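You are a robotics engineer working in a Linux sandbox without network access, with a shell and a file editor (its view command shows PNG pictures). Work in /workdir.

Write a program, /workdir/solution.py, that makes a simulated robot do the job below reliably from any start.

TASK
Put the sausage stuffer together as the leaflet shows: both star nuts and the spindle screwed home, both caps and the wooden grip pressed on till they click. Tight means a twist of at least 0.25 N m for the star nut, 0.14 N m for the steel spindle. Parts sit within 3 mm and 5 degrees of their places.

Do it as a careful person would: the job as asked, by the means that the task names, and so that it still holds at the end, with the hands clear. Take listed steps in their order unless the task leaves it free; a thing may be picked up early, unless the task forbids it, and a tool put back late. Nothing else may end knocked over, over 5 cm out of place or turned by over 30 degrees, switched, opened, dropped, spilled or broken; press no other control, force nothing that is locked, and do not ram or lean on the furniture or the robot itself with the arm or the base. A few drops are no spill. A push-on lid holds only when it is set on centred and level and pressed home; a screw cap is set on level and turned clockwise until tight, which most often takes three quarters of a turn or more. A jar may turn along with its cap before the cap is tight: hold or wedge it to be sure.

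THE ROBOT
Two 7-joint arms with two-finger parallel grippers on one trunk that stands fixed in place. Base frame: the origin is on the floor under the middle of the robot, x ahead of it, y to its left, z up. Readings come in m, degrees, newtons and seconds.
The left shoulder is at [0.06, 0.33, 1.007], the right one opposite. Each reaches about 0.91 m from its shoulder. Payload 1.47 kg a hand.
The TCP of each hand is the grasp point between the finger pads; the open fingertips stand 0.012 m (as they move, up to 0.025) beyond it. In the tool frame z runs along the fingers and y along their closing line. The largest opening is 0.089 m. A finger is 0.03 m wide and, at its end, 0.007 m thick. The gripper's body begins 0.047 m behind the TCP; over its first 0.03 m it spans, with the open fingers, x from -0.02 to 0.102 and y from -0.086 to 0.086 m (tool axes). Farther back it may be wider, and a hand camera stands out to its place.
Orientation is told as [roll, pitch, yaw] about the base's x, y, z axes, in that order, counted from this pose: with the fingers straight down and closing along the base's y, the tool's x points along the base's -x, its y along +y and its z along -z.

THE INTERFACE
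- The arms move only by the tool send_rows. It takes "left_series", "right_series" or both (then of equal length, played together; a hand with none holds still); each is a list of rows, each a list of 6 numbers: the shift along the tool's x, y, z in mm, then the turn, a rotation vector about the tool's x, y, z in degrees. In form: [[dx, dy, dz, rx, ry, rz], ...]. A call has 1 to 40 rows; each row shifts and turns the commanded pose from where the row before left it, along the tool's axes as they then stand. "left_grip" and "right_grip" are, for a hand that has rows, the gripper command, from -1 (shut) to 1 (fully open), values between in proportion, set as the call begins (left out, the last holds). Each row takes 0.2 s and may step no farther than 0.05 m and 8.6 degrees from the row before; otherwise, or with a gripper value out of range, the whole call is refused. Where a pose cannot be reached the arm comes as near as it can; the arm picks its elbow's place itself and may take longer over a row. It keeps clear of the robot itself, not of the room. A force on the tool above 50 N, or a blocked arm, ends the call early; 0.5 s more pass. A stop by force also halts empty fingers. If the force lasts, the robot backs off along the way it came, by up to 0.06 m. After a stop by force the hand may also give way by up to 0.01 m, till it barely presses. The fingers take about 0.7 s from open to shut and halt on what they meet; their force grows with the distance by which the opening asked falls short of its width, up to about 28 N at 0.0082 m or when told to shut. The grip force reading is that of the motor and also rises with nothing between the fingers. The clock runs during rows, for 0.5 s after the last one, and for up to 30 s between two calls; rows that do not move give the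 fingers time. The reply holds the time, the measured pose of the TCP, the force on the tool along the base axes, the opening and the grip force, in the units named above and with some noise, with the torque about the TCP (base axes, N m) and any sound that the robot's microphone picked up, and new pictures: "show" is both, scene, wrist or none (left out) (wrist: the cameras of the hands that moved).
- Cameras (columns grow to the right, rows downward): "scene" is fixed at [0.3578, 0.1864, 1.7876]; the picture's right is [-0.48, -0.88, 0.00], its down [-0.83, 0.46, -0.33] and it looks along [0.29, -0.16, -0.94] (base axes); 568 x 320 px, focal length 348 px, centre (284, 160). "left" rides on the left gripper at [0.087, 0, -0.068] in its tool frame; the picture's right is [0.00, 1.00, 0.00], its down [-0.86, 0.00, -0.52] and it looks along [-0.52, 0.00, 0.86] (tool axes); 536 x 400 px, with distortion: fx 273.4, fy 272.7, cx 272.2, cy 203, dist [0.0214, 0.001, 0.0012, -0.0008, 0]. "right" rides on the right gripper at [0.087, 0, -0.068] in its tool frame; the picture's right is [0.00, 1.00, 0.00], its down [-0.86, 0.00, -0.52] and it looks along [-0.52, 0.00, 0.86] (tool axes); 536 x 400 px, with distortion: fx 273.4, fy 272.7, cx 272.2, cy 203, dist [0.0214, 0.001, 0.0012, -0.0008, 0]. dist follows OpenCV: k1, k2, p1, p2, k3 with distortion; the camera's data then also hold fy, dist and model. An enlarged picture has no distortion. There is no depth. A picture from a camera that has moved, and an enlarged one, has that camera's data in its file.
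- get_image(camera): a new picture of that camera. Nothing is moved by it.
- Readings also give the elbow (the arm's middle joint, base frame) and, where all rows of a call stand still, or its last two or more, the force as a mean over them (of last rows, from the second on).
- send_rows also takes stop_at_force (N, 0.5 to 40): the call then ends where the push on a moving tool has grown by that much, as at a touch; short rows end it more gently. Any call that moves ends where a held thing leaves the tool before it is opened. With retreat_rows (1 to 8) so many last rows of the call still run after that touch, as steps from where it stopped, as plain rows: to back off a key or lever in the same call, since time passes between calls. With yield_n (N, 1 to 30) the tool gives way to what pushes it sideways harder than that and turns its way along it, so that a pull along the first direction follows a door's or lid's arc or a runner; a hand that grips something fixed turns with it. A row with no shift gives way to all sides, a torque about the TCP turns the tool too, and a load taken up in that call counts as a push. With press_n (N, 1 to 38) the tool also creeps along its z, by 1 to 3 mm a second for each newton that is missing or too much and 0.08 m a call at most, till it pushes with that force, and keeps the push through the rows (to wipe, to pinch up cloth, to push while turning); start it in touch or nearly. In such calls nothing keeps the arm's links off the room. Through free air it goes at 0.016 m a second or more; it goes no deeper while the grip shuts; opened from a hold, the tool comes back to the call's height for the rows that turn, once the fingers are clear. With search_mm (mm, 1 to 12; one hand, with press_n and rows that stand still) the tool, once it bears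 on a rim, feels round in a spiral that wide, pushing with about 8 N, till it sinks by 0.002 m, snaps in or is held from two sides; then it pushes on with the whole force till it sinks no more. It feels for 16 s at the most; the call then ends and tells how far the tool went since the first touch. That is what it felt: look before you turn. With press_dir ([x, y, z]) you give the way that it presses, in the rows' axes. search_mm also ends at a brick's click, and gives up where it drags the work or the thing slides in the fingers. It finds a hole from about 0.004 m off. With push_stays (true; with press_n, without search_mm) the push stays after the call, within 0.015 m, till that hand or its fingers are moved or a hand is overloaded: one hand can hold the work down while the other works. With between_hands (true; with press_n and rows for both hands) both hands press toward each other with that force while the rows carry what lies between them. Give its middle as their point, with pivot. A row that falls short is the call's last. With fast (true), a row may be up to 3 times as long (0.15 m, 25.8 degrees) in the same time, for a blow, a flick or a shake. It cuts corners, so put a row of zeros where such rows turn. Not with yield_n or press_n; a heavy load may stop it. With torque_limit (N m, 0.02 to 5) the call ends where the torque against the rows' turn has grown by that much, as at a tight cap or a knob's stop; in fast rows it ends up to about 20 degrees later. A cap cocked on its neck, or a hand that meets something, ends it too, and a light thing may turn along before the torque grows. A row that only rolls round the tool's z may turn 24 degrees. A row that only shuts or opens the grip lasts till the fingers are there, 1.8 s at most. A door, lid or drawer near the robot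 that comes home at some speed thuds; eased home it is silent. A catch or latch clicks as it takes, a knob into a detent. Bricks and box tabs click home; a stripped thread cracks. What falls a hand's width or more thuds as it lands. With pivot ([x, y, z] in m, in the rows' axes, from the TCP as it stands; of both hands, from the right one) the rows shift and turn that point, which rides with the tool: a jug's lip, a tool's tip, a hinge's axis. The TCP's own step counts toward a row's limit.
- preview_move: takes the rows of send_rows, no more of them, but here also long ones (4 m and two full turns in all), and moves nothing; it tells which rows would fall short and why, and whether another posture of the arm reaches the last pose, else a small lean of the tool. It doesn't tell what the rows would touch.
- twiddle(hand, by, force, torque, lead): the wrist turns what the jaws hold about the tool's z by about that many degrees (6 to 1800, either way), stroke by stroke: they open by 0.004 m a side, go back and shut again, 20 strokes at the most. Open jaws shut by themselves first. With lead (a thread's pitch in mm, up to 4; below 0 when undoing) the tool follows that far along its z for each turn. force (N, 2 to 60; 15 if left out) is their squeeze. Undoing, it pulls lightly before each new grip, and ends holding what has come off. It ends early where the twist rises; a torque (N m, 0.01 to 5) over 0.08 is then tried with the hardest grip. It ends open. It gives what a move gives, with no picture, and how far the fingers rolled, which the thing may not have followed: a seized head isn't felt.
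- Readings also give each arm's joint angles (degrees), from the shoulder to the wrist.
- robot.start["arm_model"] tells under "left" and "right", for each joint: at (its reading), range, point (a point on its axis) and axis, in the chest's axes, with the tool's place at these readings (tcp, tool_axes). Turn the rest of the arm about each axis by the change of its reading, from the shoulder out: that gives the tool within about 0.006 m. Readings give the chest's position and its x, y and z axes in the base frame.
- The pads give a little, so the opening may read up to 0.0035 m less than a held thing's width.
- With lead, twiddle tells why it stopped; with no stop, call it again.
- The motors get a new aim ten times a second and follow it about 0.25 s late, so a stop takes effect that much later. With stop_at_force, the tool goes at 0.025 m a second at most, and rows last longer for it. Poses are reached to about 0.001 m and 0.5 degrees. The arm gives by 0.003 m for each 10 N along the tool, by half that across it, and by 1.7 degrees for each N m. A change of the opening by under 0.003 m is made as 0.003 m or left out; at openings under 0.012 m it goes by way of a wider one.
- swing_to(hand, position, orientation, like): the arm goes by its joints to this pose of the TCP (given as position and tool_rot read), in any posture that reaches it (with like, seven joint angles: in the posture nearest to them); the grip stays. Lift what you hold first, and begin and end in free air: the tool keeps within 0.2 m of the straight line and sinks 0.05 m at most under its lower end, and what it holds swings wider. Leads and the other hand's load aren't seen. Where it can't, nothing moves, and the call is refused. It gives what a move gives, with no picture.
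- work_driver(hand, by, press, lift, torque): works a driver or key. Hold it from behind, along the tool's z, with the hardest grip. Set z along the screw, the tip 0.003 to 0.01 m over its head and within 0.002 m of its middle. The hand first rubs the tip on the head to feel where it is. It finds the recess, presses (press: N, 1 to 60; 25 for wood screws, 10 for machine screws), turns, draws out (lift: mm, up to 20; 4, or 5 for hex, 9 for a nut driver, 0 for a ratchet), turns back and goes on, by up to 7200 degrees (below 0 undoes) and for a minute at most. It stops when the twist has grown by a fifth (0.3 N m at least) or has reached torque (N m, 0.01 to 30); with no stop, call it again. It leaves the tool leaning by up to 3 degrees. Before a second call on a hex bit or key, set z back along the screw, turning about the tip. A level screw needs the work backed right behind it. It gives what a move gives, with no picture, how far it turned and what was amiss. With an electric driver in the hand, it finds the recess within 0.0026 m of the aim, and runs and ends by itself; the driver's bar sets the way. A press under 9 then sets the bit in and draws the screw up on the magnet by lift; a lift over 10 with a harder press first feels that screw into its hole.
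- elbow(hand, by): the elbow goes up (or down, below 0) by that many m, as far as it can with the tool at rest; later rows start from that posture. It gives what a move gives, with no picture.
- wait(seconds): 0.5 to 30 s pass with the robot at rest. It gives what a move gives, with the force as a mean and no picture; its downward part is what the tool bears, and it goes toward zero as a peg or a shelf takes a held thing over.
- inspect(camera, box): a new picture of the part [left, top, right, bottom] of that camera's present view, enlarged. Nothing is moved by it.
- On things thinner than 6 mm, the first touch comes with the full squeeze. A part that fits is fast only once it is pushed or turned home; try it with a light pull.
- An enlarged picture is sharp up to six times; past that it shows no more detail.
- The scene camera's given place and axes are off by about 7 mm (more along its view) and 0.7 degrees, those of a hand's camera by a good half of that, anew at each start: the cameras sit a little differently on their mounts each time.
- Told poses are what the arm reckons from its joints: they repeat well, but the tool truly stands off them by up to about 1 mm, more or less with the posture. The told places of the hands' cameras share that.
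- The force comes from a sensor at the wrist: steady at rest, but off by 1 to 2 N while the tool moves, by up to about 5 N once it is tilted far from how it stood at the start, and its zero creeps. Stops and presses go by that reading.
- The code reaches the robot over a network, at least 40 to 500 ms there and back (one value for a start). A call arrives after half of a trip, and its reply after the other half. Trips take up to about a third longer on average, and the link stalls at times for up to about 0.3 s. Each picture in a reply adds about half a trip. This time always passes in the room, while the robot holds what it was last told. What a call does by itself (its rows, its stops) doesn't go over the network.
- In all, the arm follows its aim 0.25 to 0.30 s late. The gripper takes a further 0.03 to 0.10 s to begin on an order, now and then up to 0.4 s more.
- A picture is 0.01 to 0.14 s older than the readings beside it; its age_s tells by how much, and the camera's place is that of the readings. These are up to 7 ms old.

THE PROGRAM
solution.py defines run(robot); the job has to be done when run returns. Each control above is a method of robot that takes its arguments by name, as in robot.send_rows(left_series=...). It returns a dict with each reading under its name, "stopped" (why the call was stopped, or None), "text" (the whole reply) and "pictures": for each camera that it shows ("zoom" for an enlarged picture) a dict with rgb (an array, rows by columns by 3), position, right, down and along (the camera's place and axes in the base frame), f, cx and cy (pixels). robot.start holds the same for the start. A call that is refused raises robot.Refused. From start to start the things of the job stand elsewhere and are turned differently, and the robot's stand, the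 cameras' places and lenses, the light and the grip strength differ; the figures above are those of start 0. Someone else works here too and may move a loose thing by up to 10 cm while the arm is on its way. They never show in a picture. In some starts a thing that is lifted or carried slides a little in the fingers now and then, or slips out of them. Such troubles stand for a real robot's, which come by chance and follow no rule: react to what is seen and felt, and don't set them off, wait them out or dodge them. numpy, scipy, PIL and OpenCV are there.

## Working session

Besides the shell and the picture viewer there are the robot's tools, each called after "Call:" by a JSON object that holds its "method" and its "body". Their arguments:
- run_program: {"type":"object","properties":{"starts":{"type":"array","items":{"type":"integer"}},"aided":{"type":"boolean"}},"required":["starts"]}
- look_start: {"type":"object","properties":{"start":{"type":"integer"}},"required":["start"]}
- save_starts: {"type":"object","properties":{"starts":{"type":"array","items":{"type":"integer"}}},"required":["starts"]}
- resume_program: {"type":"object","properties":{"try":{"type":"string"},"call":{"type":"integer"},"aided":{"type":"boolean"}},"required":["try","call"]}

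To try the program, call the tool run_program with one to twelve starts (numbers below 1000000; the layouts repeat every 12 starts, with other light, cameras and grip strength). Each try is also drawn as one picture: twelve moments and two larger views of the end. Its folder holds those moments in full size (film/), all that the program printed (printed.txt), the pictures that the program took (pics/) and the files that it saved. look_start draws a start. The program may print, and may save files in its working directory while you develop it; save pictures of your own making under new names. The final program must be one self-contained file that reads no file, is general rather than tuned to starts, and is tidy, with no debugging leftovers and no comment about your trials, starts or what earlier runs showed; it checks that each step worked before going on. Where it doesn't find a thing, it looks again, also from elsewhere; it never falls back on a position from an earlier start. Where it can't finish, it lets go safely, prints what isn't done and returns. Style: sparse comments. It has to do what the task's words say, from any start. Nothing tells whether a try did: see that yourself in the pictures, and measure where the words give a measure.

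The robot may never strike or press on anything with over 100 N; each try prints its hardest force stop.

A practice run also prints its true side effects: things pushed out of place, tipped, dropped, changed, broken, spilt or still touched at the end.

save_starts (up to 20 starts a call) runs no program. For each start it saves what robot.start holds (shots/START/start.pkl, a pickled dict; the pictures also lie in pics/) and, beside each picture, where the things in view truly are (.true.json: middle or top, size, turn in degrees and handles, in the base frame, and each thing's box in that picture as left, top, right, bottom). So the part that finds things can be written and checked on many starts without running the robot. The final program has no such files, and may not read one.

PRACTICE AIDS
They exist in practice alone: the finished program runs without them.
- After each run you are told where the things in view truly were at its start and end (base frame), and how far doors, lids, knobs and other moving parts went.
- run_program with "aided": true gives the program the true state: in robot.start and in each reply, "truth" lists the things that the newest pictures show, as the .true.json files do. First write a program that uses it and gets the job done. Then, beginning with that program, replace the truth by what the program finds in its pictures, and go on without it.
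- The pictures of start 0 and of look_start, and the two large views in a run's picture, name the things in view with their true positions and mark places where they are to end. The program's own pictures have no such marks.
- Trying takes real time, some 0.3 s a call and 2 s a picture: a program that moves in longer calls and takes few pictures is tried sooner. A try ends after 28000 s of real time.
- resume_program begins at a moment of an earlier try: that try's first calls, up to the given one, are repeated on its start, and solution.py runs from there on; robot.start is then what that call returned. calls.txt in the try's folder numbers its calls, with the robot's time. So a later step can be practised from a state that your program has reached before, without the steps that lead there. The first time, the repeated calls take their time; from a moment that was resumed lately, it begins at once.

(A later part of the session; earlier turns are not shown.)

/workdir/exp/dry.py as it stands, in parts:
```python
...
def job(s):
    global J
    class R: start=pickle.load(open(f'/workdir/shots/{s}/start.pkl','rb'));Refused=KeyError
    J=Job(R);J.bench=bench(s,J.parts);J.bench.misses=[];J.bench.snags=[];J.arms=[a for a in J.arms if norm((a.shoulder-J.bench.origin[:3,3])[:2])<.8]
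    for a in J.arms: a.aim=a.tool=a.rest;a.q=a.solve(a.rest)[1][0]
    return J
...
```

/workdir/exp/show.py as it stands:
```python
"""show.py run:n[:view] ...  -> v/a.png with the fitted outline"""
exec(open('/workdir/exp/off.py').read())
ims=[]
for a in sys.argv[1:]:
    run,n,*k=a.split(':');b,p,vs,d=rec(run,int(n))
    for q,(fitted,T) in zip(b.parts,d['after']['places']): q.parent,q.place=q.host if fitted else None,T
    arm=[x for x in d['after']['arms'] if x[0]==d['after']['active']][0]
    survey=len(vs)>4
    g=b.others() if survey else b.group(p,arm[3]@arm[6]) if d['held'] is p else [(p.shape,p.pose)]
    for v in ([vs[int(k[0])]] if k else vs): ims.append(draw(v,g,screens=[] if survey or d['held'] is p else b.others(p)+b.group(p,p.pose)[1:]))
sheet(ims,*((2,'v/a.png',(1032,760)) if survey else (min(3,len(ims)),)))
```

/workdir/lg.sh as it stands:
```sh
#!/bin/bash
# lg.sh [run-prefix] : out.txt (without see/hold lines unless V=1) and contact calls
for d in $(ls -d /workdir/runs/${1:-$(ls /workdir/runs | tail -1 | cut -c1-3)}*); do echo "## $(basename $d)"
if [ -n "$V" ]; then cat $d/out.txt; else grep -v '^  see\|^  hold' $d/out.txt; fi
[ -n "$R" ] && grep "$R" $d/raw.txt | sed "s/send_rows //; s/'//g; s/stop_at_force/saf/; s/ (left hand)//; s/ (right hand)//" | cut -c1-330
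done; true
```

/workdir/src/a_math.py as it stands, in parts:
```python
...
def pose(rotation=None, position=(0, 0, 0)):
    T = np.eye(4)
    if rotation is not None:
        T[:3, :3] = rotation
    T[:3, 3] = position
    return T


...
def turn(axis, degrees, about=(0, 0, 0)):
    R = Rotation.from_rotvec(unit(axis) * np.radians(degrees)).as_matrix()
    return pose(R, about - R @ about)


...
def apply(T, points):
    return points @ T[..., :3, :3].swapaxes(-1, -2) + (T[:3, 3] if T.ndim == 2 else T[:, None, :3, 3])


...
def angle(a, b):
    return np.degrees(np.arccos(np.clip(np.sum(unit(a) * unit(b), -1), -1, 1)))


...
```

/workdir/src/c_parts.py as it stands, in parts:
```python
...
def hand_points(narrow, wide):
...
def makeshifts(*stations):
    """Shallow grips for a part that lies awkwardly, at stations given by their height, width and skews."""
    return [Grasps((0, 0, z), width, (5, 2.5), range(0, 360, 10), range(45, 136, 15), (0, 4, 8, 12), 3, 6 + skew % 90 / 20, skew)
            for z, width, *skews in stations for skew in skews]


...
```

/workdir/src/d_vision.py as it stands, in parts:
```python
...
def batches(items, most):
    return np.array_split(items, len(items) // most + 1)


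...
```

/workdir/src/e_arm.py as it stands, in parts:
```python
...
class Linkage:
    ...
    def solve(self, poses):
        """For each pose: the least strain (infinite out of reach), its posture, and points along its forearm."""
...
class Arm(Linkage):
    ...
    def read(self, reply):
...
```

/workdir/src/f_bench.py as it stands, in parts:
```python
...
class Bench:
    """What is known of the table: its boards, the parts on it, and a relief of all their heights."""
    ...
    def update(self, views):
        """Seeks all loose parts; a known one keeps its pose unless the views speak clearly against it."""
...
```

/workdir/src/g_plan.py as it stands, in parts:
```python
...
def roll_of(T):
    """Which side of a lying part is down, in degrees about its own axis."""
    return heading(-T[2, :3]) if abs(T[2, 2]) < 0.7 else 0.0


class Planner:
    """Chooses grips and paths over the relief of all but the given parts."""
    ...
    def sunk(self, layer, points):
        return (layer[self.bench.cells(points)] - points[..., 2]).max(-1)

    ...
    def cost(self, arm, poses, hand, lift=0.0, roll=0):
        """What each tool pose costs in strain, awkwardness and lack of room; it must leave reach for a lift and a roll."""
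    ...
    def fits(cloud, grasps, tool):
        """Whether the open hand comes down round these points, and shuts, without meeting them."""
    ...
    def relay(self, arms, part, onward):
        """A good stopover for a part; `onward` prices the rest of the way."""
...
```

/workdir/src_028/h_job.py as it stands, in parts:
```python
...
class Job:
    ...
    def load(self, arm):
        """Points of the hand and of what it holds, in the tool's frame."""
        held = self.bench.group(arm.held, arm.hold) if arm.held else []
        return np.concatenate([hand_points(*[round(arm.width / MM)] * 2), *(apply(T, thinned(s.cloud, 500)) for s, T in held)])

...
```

```bash
cd /workdir && export OMP_NUM_THREADS=1 OPENBLAS_NUM_THREADS=1; V=1 ./lg.sh 036_start209 | grep -v "mount\|let_go" | cut -c1-170 | tail -32; cat exp/why2.py; python3 exp/show.py 036_start209:10 036_start209:12:1
```

```text
TROUBLE no hand reaches the nozzle hover:1662 < straddle:1670 < pick:1684 < fit:1901
== ck 88 trouble [402s]
 swing right 115 1 True
survey r10 missing [] off []
== ck 128 fit nozzle [477s]
  see nozzle r11 0.75 0.75 [-0.2 -0.   0.3] err [ 0.1 -0.2 -1.2] tilt 98.1/17 yaw 95.5/67
TROUBLE no hand reaches the nozzle hover:1662 < straddle:1670 < pick:1684 < fit:1901
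== ck 134 trouble [507s]
survey r12 missing [] off []
== ck 172 fit nozzle [585s]
  see nozzle r13 0.75 0.75 [ 0.2  0.2 -0.1] err [ 0.3  0.  -1.3] tilt 98.1/17 yaw 95.1/67
TROUBLE no hand reaches the nozzle hover:1662 < straddle:1670 < pick:1684 < fit:1901
== ck 178 trouble [609s]
survey r14 missing [] off []
== ck 216 fit nozzle [685s]
  see nozzle r15 0.73 0.73 [ 0.  -0.1 -0.2] err [ 0.3 -0.  -1.4] tilt 98.0/17 yaw 95.1/67
TROUBLE no hand reaches the nozzle hover:1662 < straddle:1670 < pick:1684 < fit:1901
== ck 222 trouble [710s]
survey r16 missing [] off []
== ck 260 fit nozzle [782s]
  see nozzle r17 0.72 0.72 [ 0.   0.1 -0.1] err [ 0.4  0.1 -1.5] tilt 98.0/17 yaw 95.3/67
TROUBLE no hand reaches the nozzle hover:1662 < straddle:1670 < pick:1684 < fit:1901
== ck 266 trouble [807s]
survey r18 missing [] off []
== ck 304 fit nozzle [873s]
  see nozzle r19 0.66 0.61 [-0.1 -0.2  0.5] err [ 0.2 -0.4 -0.5] tilt 97.3/17 yaw 104.7/67
 pick nozzle right cost 6.2 tilt 39 call 310
  see nozzle r20 0.40 0.15 [0. 0. 0.] err [ 2.6 -1.5 -0.5] tilt 97.3/17 yaw 104.1/67
TROUBLE the nozzle is not where it was measure:1612 < approach:1581 < hover:1666 < straddle:1670 < pick:1684 < carry:1720 < plan:1753 < fit:1900
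== ck 318 trouble [912s]
LEFT ['nozzle', 'vent cap', 'piston', 'tube', 'tube', 'crossbar', 'star nut', 'star nut', 'spindle', 'handwheel', 'red cap', 'wooden grip']
end call 321 [923s, cpu 199s, 448 MB]
"""why2.py run ck partindex"""
__name__='x';exec(open('/workdir/exp/dry.py').read())
run,ck,i=sys.argv[1],sys.argv[2],int(sys.argv[3]);s=int(run.split('start')[1])%12;job(s);p=J.parts[i]
d=pickle.load(open(f'/workdir/runs/{run}/ck{ck}.pkl','rb'));J.bench=Bench(d['bench']['origin'],J.parts);vars(J.bench).update(d['bench'])
for q,(f,T) in zip(J.parts,d['places']): q.parent,q.place=q.host if f else None,T
pl=Planner(J.bench,p);print(p.name,p.pose[:3,3]*1e3,p.pose[:3,2],'host',p.host.pose[:3,3]*1e3,heading(p.host.pose[:3,0]))
cloud=apply(p.pose,p.shape.cloud)
for a in J.arms:
  for g in p.grasps:
    poses=turn(Z,roll_of(p.pose)*g.round)@g.poses
    hand=hand_points(g.width,g.opening);pk=pl.cost(a,p.pose@poses,hand,.04);u=np.flatnonzero(np.isfinite(pk))
    st=a.solve(p.pose@poses)[0];st2=a.solve(lifted(p.pose@poses,.04))[0]
    ok=[k for k in u if pl.fits(cloud,g,p.pose@poses[k])]
    def D(k): G=poses[k];return f'{angle(G[:3,2],-Z):.0f}/{G[2,3]*1e3:.0f}'
    print(a.side,'reach',np.isfinite(st).sum(),np.isfinite(st+st2).sum(),'pick',len(u),'fits',len(ok),sorted({(D(k),round(angle((p.pose@poses[k])[:3,2],-Z))) for k in ok}))
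    pc=pl.cost(a,(p.host.pose@p.seats)[:,None]@g.poses[:len(g.poses)//(24 if g.round else 4)],hand,p.entry+.015).min(0)
    print(' place',sorted({D(k) for k in np.flatnonzero(np.isfinite(pc))}))
cv2.imwrite('/workdir/v/b.png',np.uint8(np.clip((pl.heights-TABLE)*1500+40,0,255))[::-1,::-1])
```

View /workdir/v/a.png

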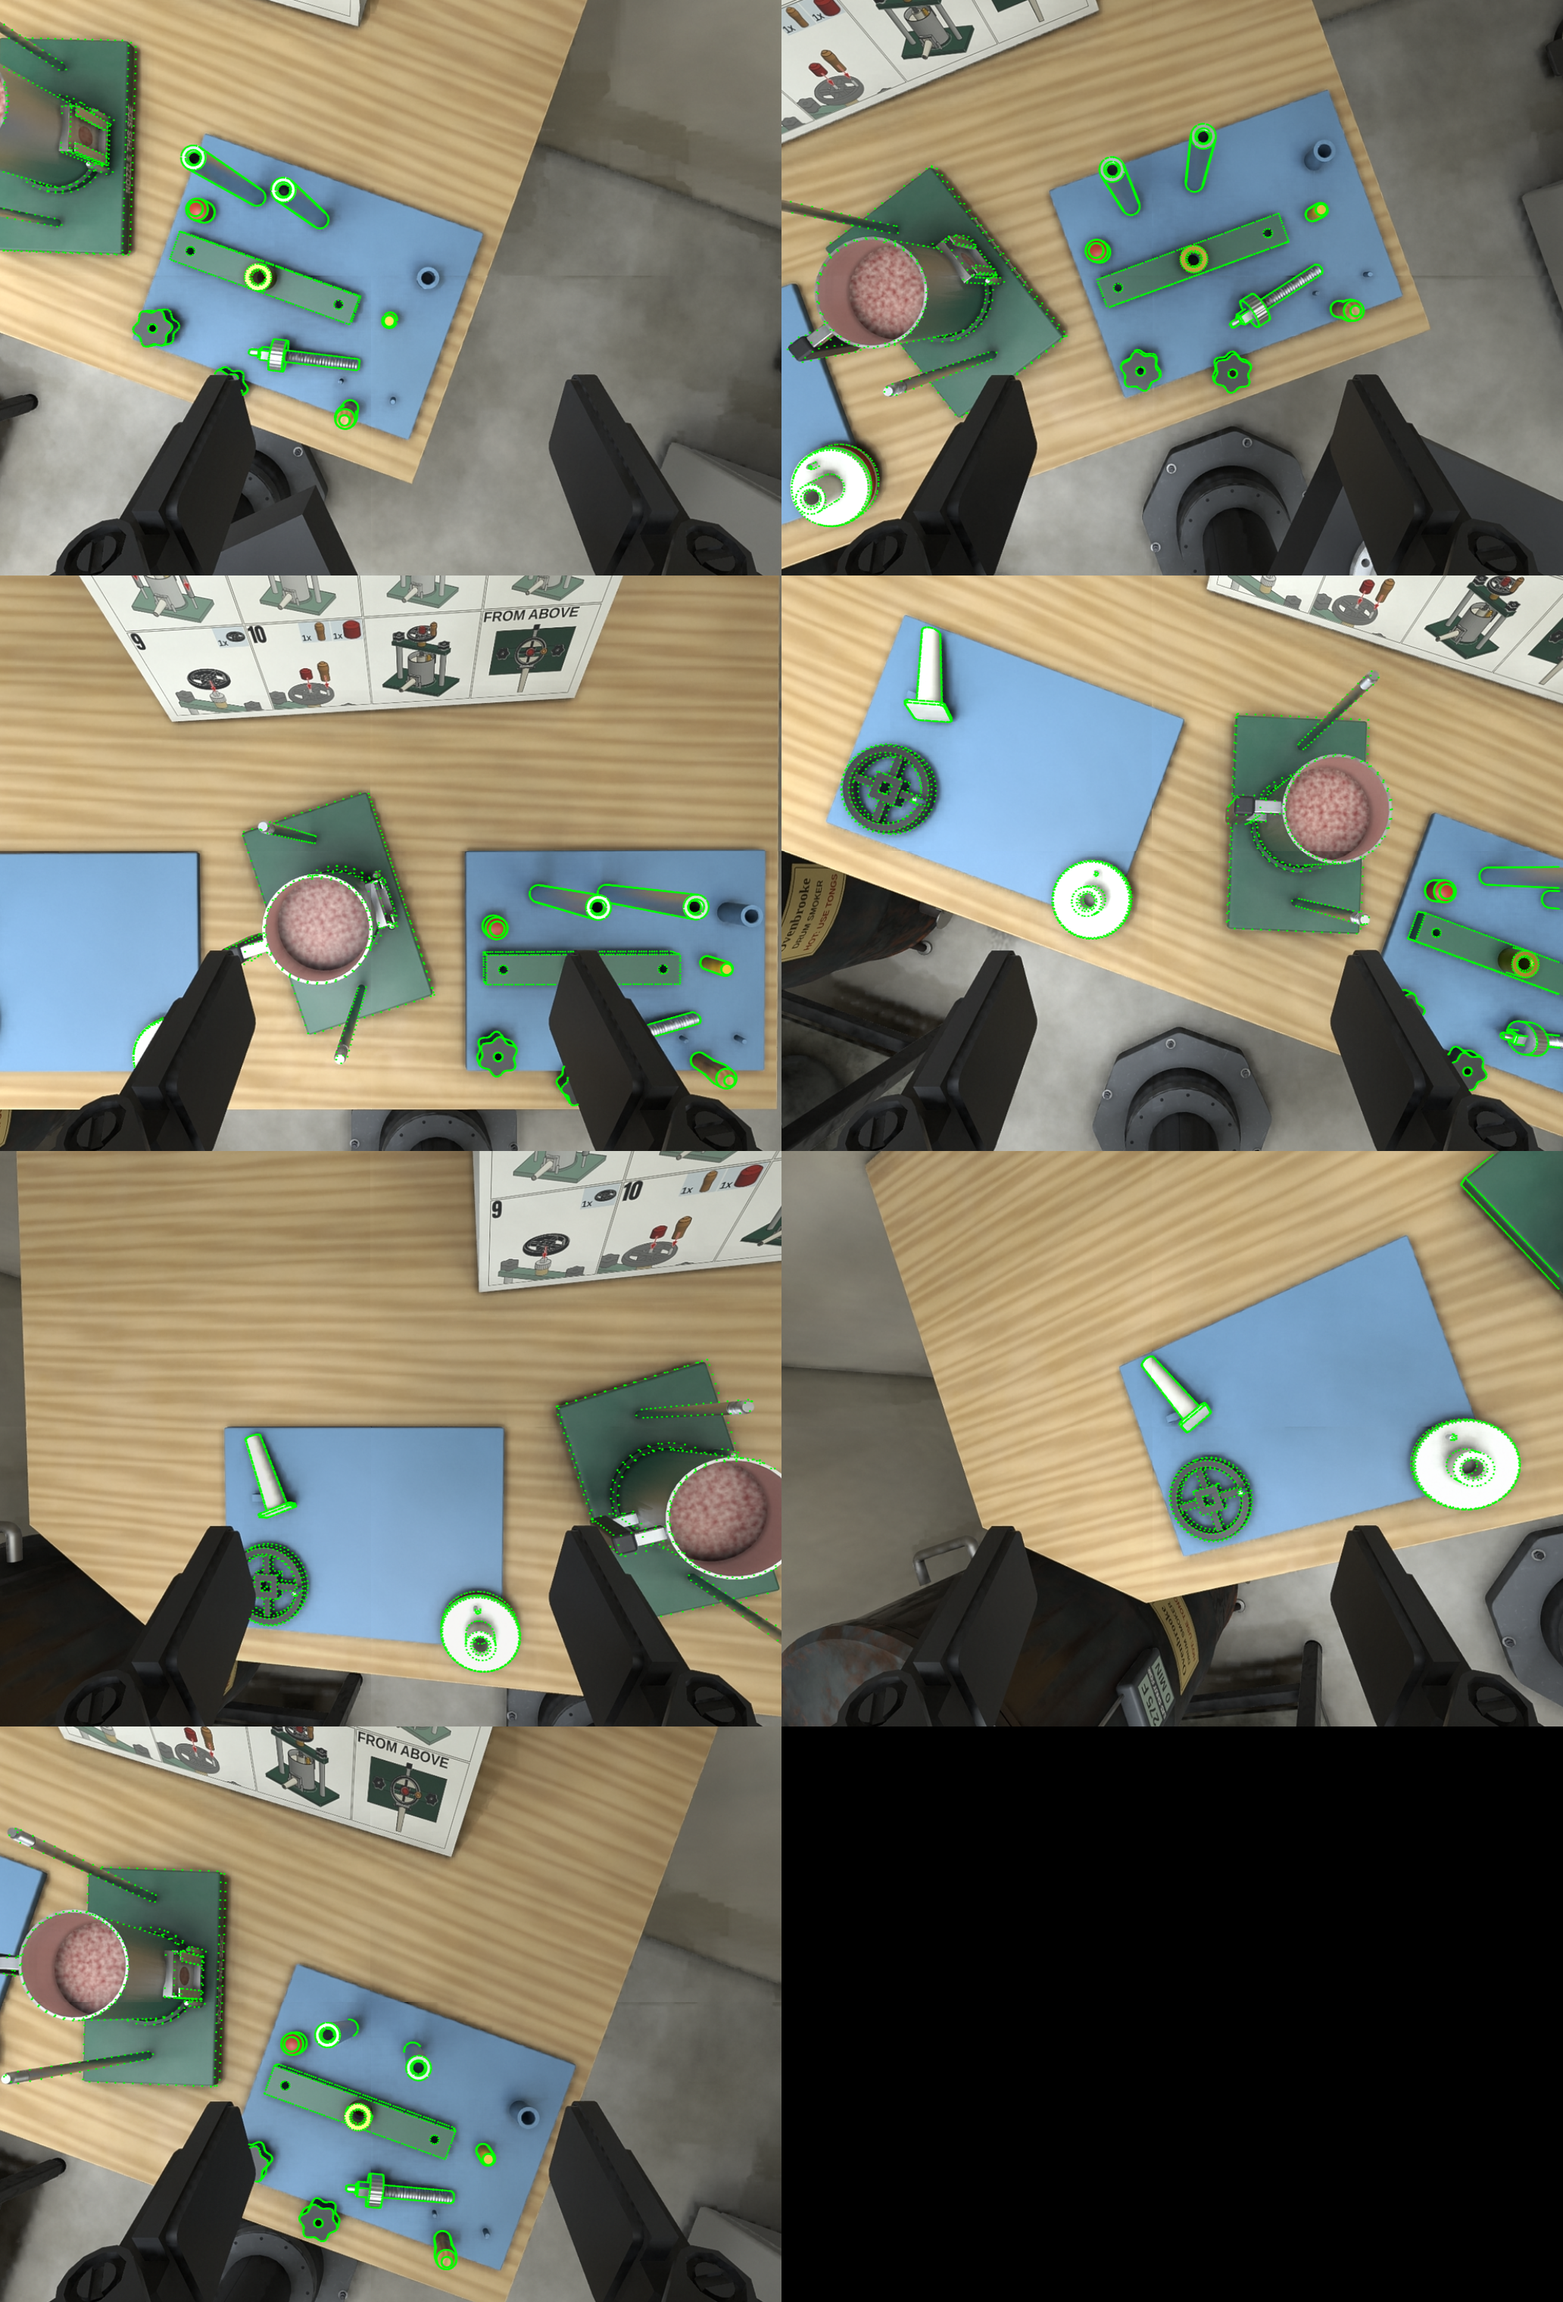

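```bash
cd /workdir && export OMP_NUM_THREADS=1 OPENBLAS_NUM_THREADS=1 && cat > exp/why4.py <<'E'
"""why4.py run ck partindex"""
__name__='x';exec(open('/workdir/exp/dry.py').read())
run,ck,i=sys.argv[1],sys.argv[2],int(sys.argv[3]);s=int(run.split('start')[1])%12;job(s);p=J.parts[i]
d=pickle.load(open(f'/workdir/runs/{run}/ck{ck}.pkl','rb'));J.bench=Bench(d['bench']['origin'],J.parts);vars(J.bench).update(d['bench'])
for q,(f,T),q.upset in zip(J.parts,d['places'],d['upset']): q.parent,q.place=q.host if f else None,T
pl=Planner(J.bench,p);print(p.name,p.pose[:3,3]*1e3,p.pose[:3,2],'roll',roll_of(p.pose))
cloud=apply(p.pose,p.shape.cloud)
for a in J.arms:
  for g in p.grasps+makeshifts(*p.stations):
    tools=p.pose@turn(Z,roll_of(p.pose)*g.round)@g.poses;tools=tools[(np.abs(tools[:,2,1])<.72)&(tools[:,2,2]<.1)]
    hand=hand_points(g.width,g.opening);pk=pl.cost(a,tools,hand,.04);u=np.flatnonzero(np.isfinite(pk))
    st=np.concatenate([a.solve(t)[0] for t in batches(tools,200)]);r=np.isfinite(st)
    ok=[k for k in u if pl.fits(cloud,g,tools[k])]
    print(a.side,f'w{g.width:.1f} span{g.span:.0f} reach',r.sum(),'pick',len(u),'fits',len(ok),'least sunk',np.sort(pl.sunk(pl.layers[0],apply(tools[r],hand)))[:4]*1e3 if r.any() else '',[(round(angle(tools[k][:3,2],-Z)),round(pk[k],1)) for k in ok][:5])
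t=time.time();r=pl.relay(J.arms,p,lambda s:0.);print(r.cost,time.time()-t)
E
python3 exp/why4.py 036_start209 134 2; python3 exp/show.py 036_start209:19 036_start209:20 036_start209:17; cut -c1-150 v/mc3.txt | grep '!' ; wc -l v/mc3.txt
```

```text
nozzle [ 862.91 -104.55  746.91] [ 0.92 -0.36 -0.14] roll -15.634241630339249
right w20.1 span20 reach 72 pick 0 fits 0 least sunk [2.31 4.12 5.72 5.72] []
right w19.2 span19 reach 44 pick 0 fits 0 least sunk [7.95 9.6  9.94 9.94] []
right w33.4 span33 reach 24 pick 0 fits 0 least sunk [0.13 0.13 1.46 3.  ] []
right w20.1 span20 reach 102 pick 4 fits 0 least sunk [-0.83 -0.83 -0.27 -0.27] []
right w20.1 span34 reach 226 pick 6 fits 0 least sunk [-3.79 -3.79 -1.94 -1.94] []
right w20.1 span56 reach 524 pick 1 fits 0 least sunk [-0.87  0.85  1.45  1.45] []
right w18.3 span18 reach 14 pick 0 fits 0 least sunk [ 8.54  8.54 10.28 10.28] []
right w18.3 span33 reach 47 pick 0 fits 0 least sunk [12.21 12.22 13.88 14.6 ] []
right w18.3 span54 reach 84 pick 0 fits 0 least sunk [17.8 17.8 19.9 19.9] []
inf 0.9575157165527344
203 L3 drop [-30. 238. 735.] tilt 167 to -105 |hand swing !!no hand reaches the handwheel 1s
234 L5 drop [ 30. 164. 727.] tilt 167 to -103 |hand !!no hand reaches the handwheel 1s
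237 L9 drop [ 173. -153.  736.] tilt 180 to -170 |cros !!no hand reaches the crossbar 1s
306 L9 move [145. 271. 776.] tilt 10 to -1 |cani !!no hand reaches the canister 10s
127 v/mc3.txt
```

View /workdir/v/a.png

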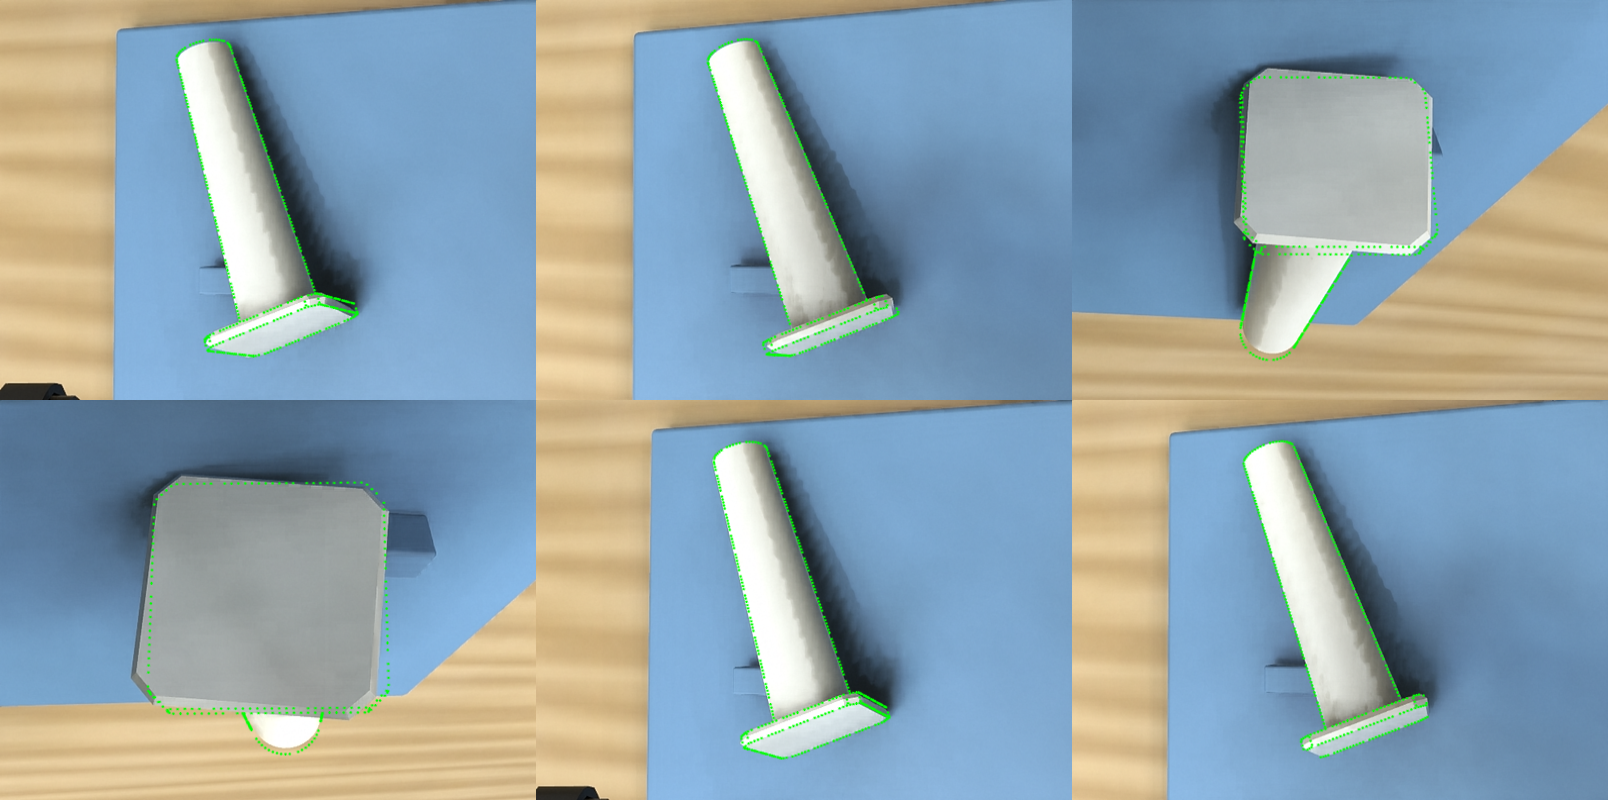

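```bash
cd /workdir && wc -l src/*.py && cat src/c_parts.py
```

```text
   119 src/a_math.py
   166 src/b_solids.py
   220 src/c_parts.py
   182 src/d_vision.py
   292 src/e_arm.py
   260 src/f_bench.py
   206 src/g_plan.py
   503 src/h_job.py
  1948 total
# ---------------------------------------------------------------- the parts, in mm from the middle of their feet

BASE = Shape([block((-109.8, 109.8), (-67.8, 67.8), (4, 15.7), "green"), block((-90, 90), (-50, 50), (0, 4), "green"),
              Lathe([(44, 16), (49, 16), (49, 23), (45.2, 23), (44, 21)], "green"),
              *[pin(x, 0, 3.9, 16, 169, 2.9, 3) for x in (-80, 80)],
              *[pin(x, -52.5, 3, 16, 40, 2, 2) for x in (-26, 26)]])
CANISTER = Shape([Lathe([(0, 0), (42.6, 0), (42.6, 100), (41.5, 100), (40, 97), (40, 3), (0, 3)], "steel"),
                  Lathe([(0, 50), (39.9, 50), (39.9, 59), (0, 59)], "pink"),
                  block((-21, 21), (-49.7, -41.5), (8, 48), "steel"), block((-21, 21), (-56.7, -49.7), (8, 11), "steel"),
                  *[block((s * 19, s * 21), (-54.5, -49.7), (11, 48), "steel") for s in (-1, 1)],
                  *[block((s * 12.5, s * 21), (-56.7, -54.5), (11, 48), "steel") for s in (-1, 1)],
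                  *[block((-5, 5), (42, 60.5), z, "steel") for z in ((40.5, 46.3), (90.6, 95.8))],
                  block((-7.7, 7.7), (60.5, 78), (39, 99.7), "black")])
NOZZLE = Shape([Prism([(16.7, -14), (16.7, 14), (14, 16.7), (-14, 16.7), (-16.7, 14), (-16.7, -14), (-14, -16.7),
                       (14, -16.7)], 0, 3, "white"), Lathe([(0, 3), (11, 3), (8, 87), (0, 87)], "white")], 1.0)
PISTON = Shape([Lathe([(0, 0), (38, 0), (39.25, 2), (39.25, 12), (0, 12)], "steel"),
                Lathe([(0, 12), (39.2, 12), (38, 14), (14, 14), (14, 36), (9.4, 36), (7.4, 34), (7.4, 18), (0, 18)], "white"),
                pin(27, 0, 2.5, 14, 23, 1.5, 2)], 1.2)
VENT_CAP = Shape([pin(0, 0, 7, 0, 26, 5.5, 2, "yellow")], 0.7)
TUBE = Shape([Lathe([(4.5, 1.5), (5.75, 0), (9, 0), (9, 130), (5.75, 130), (4.5, 128.5)], "steel")], 1.0)
CROSSBAR = Shape([block((-15, 15), (-97, 97), (0, 13.8), "green"),
                  Lathe([(6.5, 14), (13, 14), (13, 32), (8, 32), (6.5, 30.5)], "yellow"),
                  *[Lathe([(0, 13.8), (4.45, 13.8), (4.45, 13.9), (0, 13.9)], "steel", at=(0, y, 0)) for y in (-80, 80)]], 1.2)
NUT = Shape([Prism([level(a)[:2] * (17.8 - 2.2 * level(6 * a)[0]) for a in np.arange(48) * 7.5], 7, 20, "black"),
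             Lathe([(4.4, 0), (9, 0), (9, 7), (4.4, 7)], "black"),
             Lathe([(0, 20), (4.36, 20), (4.36, 20.1), (0, 20.1)], "black")], 1.0)
SPINDLE = Shape([Lathe([(0, 0), (4.4, 0), (5.8, 2), (5.8, 74.8), (15.55, 74.8), (15.55, 87.8), (0, 87.8)], "steel"),
                 block((-5, 5), (-5, 5), (87.8, 98.5), "steel"), block((-3.5, 3.5), (-3.5, 3.5), (100.2, 100.3), "steel"),
                 pin(0, 0, 3.1, 100.3, 110, 2, 2)], 0.8)
WHEEL = Shape([Lathe([(34, 2.5), (36, 0.5), (43, 0.5), (45, 2.5), (45, 10), (43, 12), (36, 12), (34, 10)], "black"),
               *[block(*sides[::order], z, "black") for s in (-1, 1) for order in (1, -1)
                 for *sides, z in (((s * 13.4, s * 34), (-3.85, 3.85), (2.3, 9.8)),)],
               Prism([(-13.4, -13.4), (13.4, -13.4), (13.4, 13.4), (-13.4, 13.4)], 0, 12, "black",
                     hole=[(-5.5, -5.5), (-5.5, 5.5), (5.5, 5.5), (5.5, -5.5)]),
               pin(39.4, 0, 3, 12, 26, 2, 2)], 1.0)
GRIP = Shape([Lathe([(0, 0), (8.45, 0), (8.4, 15.7), (10.45, 28), (9.5, 36), (5, 40), (0, 40)], "wood")], 0.8)
RED_CAP = Shape([Lathe([(0, 10), (3.5, 10), (3.5, 0), (11, 0), (11, 15), (7.3, 18), (0, 18)], "red")], 0.7)
BOARD = Shape([block((-154.5, 154.5), (-114.5, 114.5), (0, 8), "blue")], 4.0)
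PEGS = Shape([Lathe([(6.55, 8), (10.6, 8), (10.6, 38), (6.55, 38)], "blue", at=(115, 50, 0)),
              *[pin(x, -80, 2.5, 8, 17, 2, 1, "blue") for x in (65, 125)],
              *[pin(x, 70, 3.5, 8, 34, 3, 1, "blue") for x in (-80, -10)]])
CRADLE = Shape([block((-115, -95), (35, 42), (8, 16), "blue")])
FINGER_EDGES = Wire([np.multiply(line, [1, s, 1]) for s in (-1, 1) for line in (
    [(16.64, 51.0, -4.06), (16.68, 51.0, 7.94)], [(16.68, 50.2, 9.34), (16.68, 46.8, 9.34)],
    [(11.04, 44.4, 10.86), (-10.96, 44.4, 10.94)], [(-13.97, 44.3, 8.05), (-14.07, 44.3, -20.95)])])


def advance(width):
    """How far, in mm, the fingers have moved forward from fully open."""
    return np.sqrt(55 ** 2 - (width / 2 - 8.99) ** 2) - 42.04


@lru_cache(None)
def finger_shape(width):
    a, h = advance(width), width / 2
    boxes = [(13.88, h - 0.04, h + 1.17, a - 25, a + 10.91), (16.65, h + 1.17, h + 6.85, a - 26, a + 9.62),
             (8.66, h + 6.85, h + 13.8, a - 36, a + 1), (19.5, h + 4, h + 15, a - 44, a - 32),
             (19.5, h + 4, h + 26, -60, a - 44), (27, 0, 55, -80, -47)]
    return Shape([block((-x, x), (s * y0, s * y1), z, "black") for x, y0, y1, *z in boxes for s in (-1, 1)], 5)


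def hand_boxes(narrow, wide):
    """The boxes (box, axis, low and high) that the hand takes up at all openings between two widths in mm."""
    back, ahead = sorted((advance(narrow), advance(wide)))
    near, far = narrow / 2, wide / 2
    side = np.array([[(-16.7, 16.7), (near, far + 7), (back - 26, ahead + 10.5)],
                     [(-9, 9), (near + 7, far + 14), (back - 36, ahead + 1)],
                     [(-21, 21), (near + 1, far + 23), (back - 45, ahead - 26)],
                     [(-22, 22), (0, max(far + 44, 66)), (-90, ahead - 46)]])
    body = [[(-27, 27), (-55, 55), (-80, -44)], [(-41, 41), (-56, 56), (-180, -77)], [(-61, 0), (-22, 22), (-128, -75)],
            [(73, 115), (-17, 17), (-101, -59)], [(30, 93), (-9, 9), (-138, -77)], [(-50, 50), (-50, 50), (-270, -150)]]
    return np.concatenate([side, side[..., ::-1] * [[-1], [-1], [0]] + side * [[0], [0], [1]], body]) * MM


@lru_cache(None)
def hand_points(narrow, wide):
    points = []
    for box in hand_boxes(narrow, wide):
        step = 4 * MM + max(-box[2, 1], 0) / 8
        grid = lattice(*(np.linspace(low, high, int((high - low) / step) + 2) for low, high in box))
        points.append(grid[(grid[:, :2] == box[:2, 0]).any(1) | (grid == box[:, 1]).any(1)])
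    return np.concatenate(points)


class Grasps:
    """Tool poses, in a part's frame, that pinch it at a point (mm): by closing line, skew, lean, depth and side offset.

    Fingers that come down askew turn the part square to their pads as they shut."""

    def __init__(self, point, width, depths, closings=range(0, 360, 15), leans=range(0, 121, 15), offsets=(0, 7),
                 room=5, cost=0.0, skew=0):
        square = 90 * round(skew / 90)
        cos, sin, _ = level(abs(skew - square))
        self.width, self.span, self.round = width, (width + 36 * sin) / cos, len(closings) >= 24
        self.opening = min(self.span + 2 * room, 88.8)
        leans, offsets, sides = (np.unique([values, np.negative(values)]) for values in (leans, offsets, np.sign(skew)))
        ways = lattice(leans, depths, offsets)
        tools = np.array([turn(Y, lean) @ shift(mm(offset, 0, depth - 11 - advance(width))) for lean, depth, offset in ways])
        self.poses, self.holds = (np.concatenate([frame(-Z, level(closing), mm(*point)) @ turn(X, side * degrees) @ tools
                                                  for closing in closings for side in sides]) for degrees in (skew, square))
        self.costs = np.resize(cost + (ways[:, 2] / 11) ** 2 + np.abs(ways[:, 1] / depths[0] - 1), len(self.poses))
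        end_on = angle((self.poses @ MOUNT)[:, :3, 3] - mm(*point), Z) < 12
        self.costs += end_on * (point[2] / 50) ** 2


@lru_cache(1)
def makeshifts(*stations):
    """Shallow grips for a part that lies awkwardly, at stations given by their height, width and skews."""
    return [Grasps((0, 0, z), width, (5, 2.5), range(0, 360, 10), range(45, 136, 15), (0, 4, 8, 12), 3, 6 + skew % 90 / 20, skew)
            for z, width, *skews in stations for skew in skews]


Thread = namedtuple("Thread", "length pitch torque")


class Part:
    """A part: how it looks and can lie (tilts in degrees), where it is gripped, and its seats on its host.

    It enters its seat from `entry` mm above and may stand proud there till it is pressed or screwed home. It may be
    found propped up on a board, and after an upset also tumbled over."""

    def __init__(self, name, shape, colour, folds, tilts=(0,), grasps=(), host=None, seats=(), entry=0, key=None,
                 clicks=False, thread=None, first_turn=0, bias=0.0, propped=(), tumbled=(), stations=()):
        self.name, self.shape, self.colour, self.folds = name, shape, colour, folds
        self.grasps, self.host, self.seats, self.entry = grasps, host, np.array(seats), entry * MM
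        self.key = key and (Shape(shape.solids[-key[0]:], 0.7), key[1])
        self.clicks, self.thread, self.first_turn, self.bias = clicks, thread, first_turn, bias
        self.tilts, self.propped, self.tumbled, self.stations = tilts, propped, tumbled, stations
        self.proud = thread.length if thread else 3 * MM * clicks
        self.parent = self.place = self.seat = None
        self.fast, self.upset, self.mishaps = False, False, 0

    @property
    def rests(self):
        return self.tilts + self.tumbled * self.upset

    @property
    def pose(self):
        return self.parent.pose @ self.place if self.parent else self.place

    @property
    def root(self):
        return self.parent.root if self.parent else self

    def top_under(self, spot):
        """A few points on the highest face of the part that lies under a spot, or nearest to that."""
        skin = self.shape.skin
        points = apply(self.pose, skin[skin[:, 1] @ self.pose[2, :3] > 0.5, 0]) + MM * Z
        aside = norm((points - spot)[:, :2]) + (points[:, 2] > spot[2])
        points = points[aside < aside.min() + 0.012]
        return thinned(points[points[:, 2] > points[:, 2].max() - 3 * MM], 20)

    def lodge(self, T, height):
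        """Notes that the part sits on its seat, turned as at this pose and so much short of home."""
        spin = heading((inv(self.host.pose @ self.seat) @ T)[:3, 0])
        self.parent, self.place = self.host, lifted(self.seat, height) @ turn(Z, spin)

    def lodge_if_seated(self):
        if self.seat is not None:
            lean, offset = (self.pose - self.host.pose @ self.seat)[:3, 2:].T
            if norm(lean) < 0.07 and norm(offset[:2]) < 4.5 * MM and offset[2] < self.proud + 3 * MM:
                self.lodge(self.pose, np.clip(offset[2], 0, self.proud))

    def dislodge(self):
        self.parent, self.place, self.fast = None, self.pose, self.fast and self.clicks


def spun(count, *points, axes=np.eye(4)):
    return [shift(mm(*point)) @ axes @ turn(Z, 360 * k / count) for point in points for k in range(count)]


def make_parts():
    """The parts in the leaflet's order."""
    def by_corners(z, width, **choices):
        return Grasps((0, 0, z), width, (6, 4), **{"leans": range(45, 136, 15), "offsets": (7, 10, 12), "cost": 2.0, **choices})

    base = Part("base", BASE, "green", 1, key=(2, 2))
    across = [side * a + half for a in (25, 40, 55) for side in (-1, 1) for half in (0, 180)]
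    canister = Part("canister", CANISTER, "pink", 1, (0,), [Grasps((0, 0, 80), 85.2, (20, 13), across, range(0, 46, 5), (0,))],
                    base, spun(1, (0, 0, 16)), 18)
    nozzle = Part("nozzle", NOZZLE, "white", 4, (95.7, 0),
                  [Grasps((0, 0, z), 22.2 - z / 14, (9, 6), leans=range(30, 151, 15), cost=z / 30 - 1) for z in (30, 42)]
                  + [Grasps((0, 0, 1.5), 33.4, (9, 5), range(0, 360, 90), range(90, 151, 15), (0, 5), 6, cost=1.5)],
                  canister, spun(4, (0, -50.6, 28), axes=turn(X, 90)), 38, propped=(90,),
                  stations=[(z, 22.2 - z / 14, 0, 20, 40) for z in (30, 55)])
    piston = Part("piston", PISTON, "white", 1, (0,), [Grasps((0, 0, 28), 28, (10, 7), leans=range(0, 51, 10))],
                  canister, spun(24, (0, 0, 70)), 30, key=(1, 90), bias=3.0)
    vent_cap = Part("vent cap", VENT_CAP, "yellow", 0, (0, 90),
                    [Grasps((0, 0, 16), 14, (10, 6), offsets=(0, 5, 8)), by_corners(20, 14)],
                    piston, spun(24, (27, 0, 14)), 9, clicks=True, stations=[(13, 14, 0, 25), (22, 14, 0), (13, 26, 90, 100)])
    tubes = [Part("tube", TUBE, "steel", 0, (0, 90),
                  [Grasps((0, 0, 108), 18, (15, 7), leans=range(0, 61, 10), offsets=(0,)), by_corners(70, 18, offsets=(0, 7, 10))],
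                  base, spun(24, (-80, 0, 16), (80, 0, 16)), 153, stations=[(z, 18, 0, 20, 40) for z in (30, 65, 100)])
             for _ in range(2)]
    crossbar = Part("crossbar", CROSSBAR, "green", 2, (0,),
                    [Grasps((0, 0, 8), 30, (6,), (0, 180), range(0, 41, 10)),
                     Grasps((0, 0, 25), 26, (9, 6, 4), leans=range(0, 51, 10), cost=0.5)],
                    base, spun(2, (0, 0, 146), axes=turn(Z, 90)), 23, tumbled=(90, 180))
    nuts = [Part("star nut", NUT, "black", 6, (0,),
                 [Grasps((0, 0, 14), 40, (10, 7), leans=range(0, 51, 10), room=4),
                  by_corners(12, 40, leans=range(45, 181, 15), offsets=(0, 10, 12))],
                 base, spun(24, (-80, 0, 160), (80, 0, 160)), 9, thread=Thread(7 * MM, 1.2 * MM, 0.25), first_turn=60,
                 tumbled=(90, 180), stations=[(9, 40, 0), (10, 20, 90, 110)]) for _ in range(2)]
    spindle = Part("spindle", SPINDLE, "steel", 4, (82.1,),
                   [Grasps((0, 0, 81.3), 32, (10, 6), room=8),
                    Grasps((0, 0, 52), 11.6, (8, 5), leans=range(60, 121, 15), offsets=(0, 7), room=6, cost=2.0)],
                   crossbar, spun(24, (0, 0, -42.8)), 75, thread=Thread(10 * MM, 1.75 * MM, 0.14), propped=(0,),
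                   stations=[(81.3, 32, 0), (45, 11.6, 0, 20, 40)])
    wheel = Part("handwheel", WHEEL, "black", 1, (0,), [Grasps((39.4, 0, 20), 6, (6, 4), leans=range(0, 41, 10))],
                 spindle, spun(4, (0, 0, 87.8)), 22.2, key=(1, 4), tumbled=(171,))
    grip = Part("wooden grip", GRIP, "wood", 0, (0, 86), [Grasps((0, 0, 27), 20.9, (14, 8)), by_corners(27, 20.9)],
                wheel, spun(24, (39.4, 0, 12)), 14, clicks=True, stations=[(27, 20.9, 0, 25), (20, 40, 90, 100)])
    red_cap = Part("red cap", RED_CAP, "red", 0, (0, 86),
                   [Grasps((0, 0, 9), 22, (7, 5), leans=range(0, 101, 10), offsets=(0, 6, 10)),
                    by_corners(8, 22, leans=(45, 120, 135, 150, 180))],
                   spindle, spun(24, (0, 0, 100.3)), 10, clicks=True, tumbled=(180,),
                   stations=[(3, 22, 0), (8, 22, 0, 10), (9, 18, 90, 105)])
    return [base, canister, nozzle, vent_cap, piston, *tubes, crossbar, *nuts, spindle, wheel, red_cap, grip]
```

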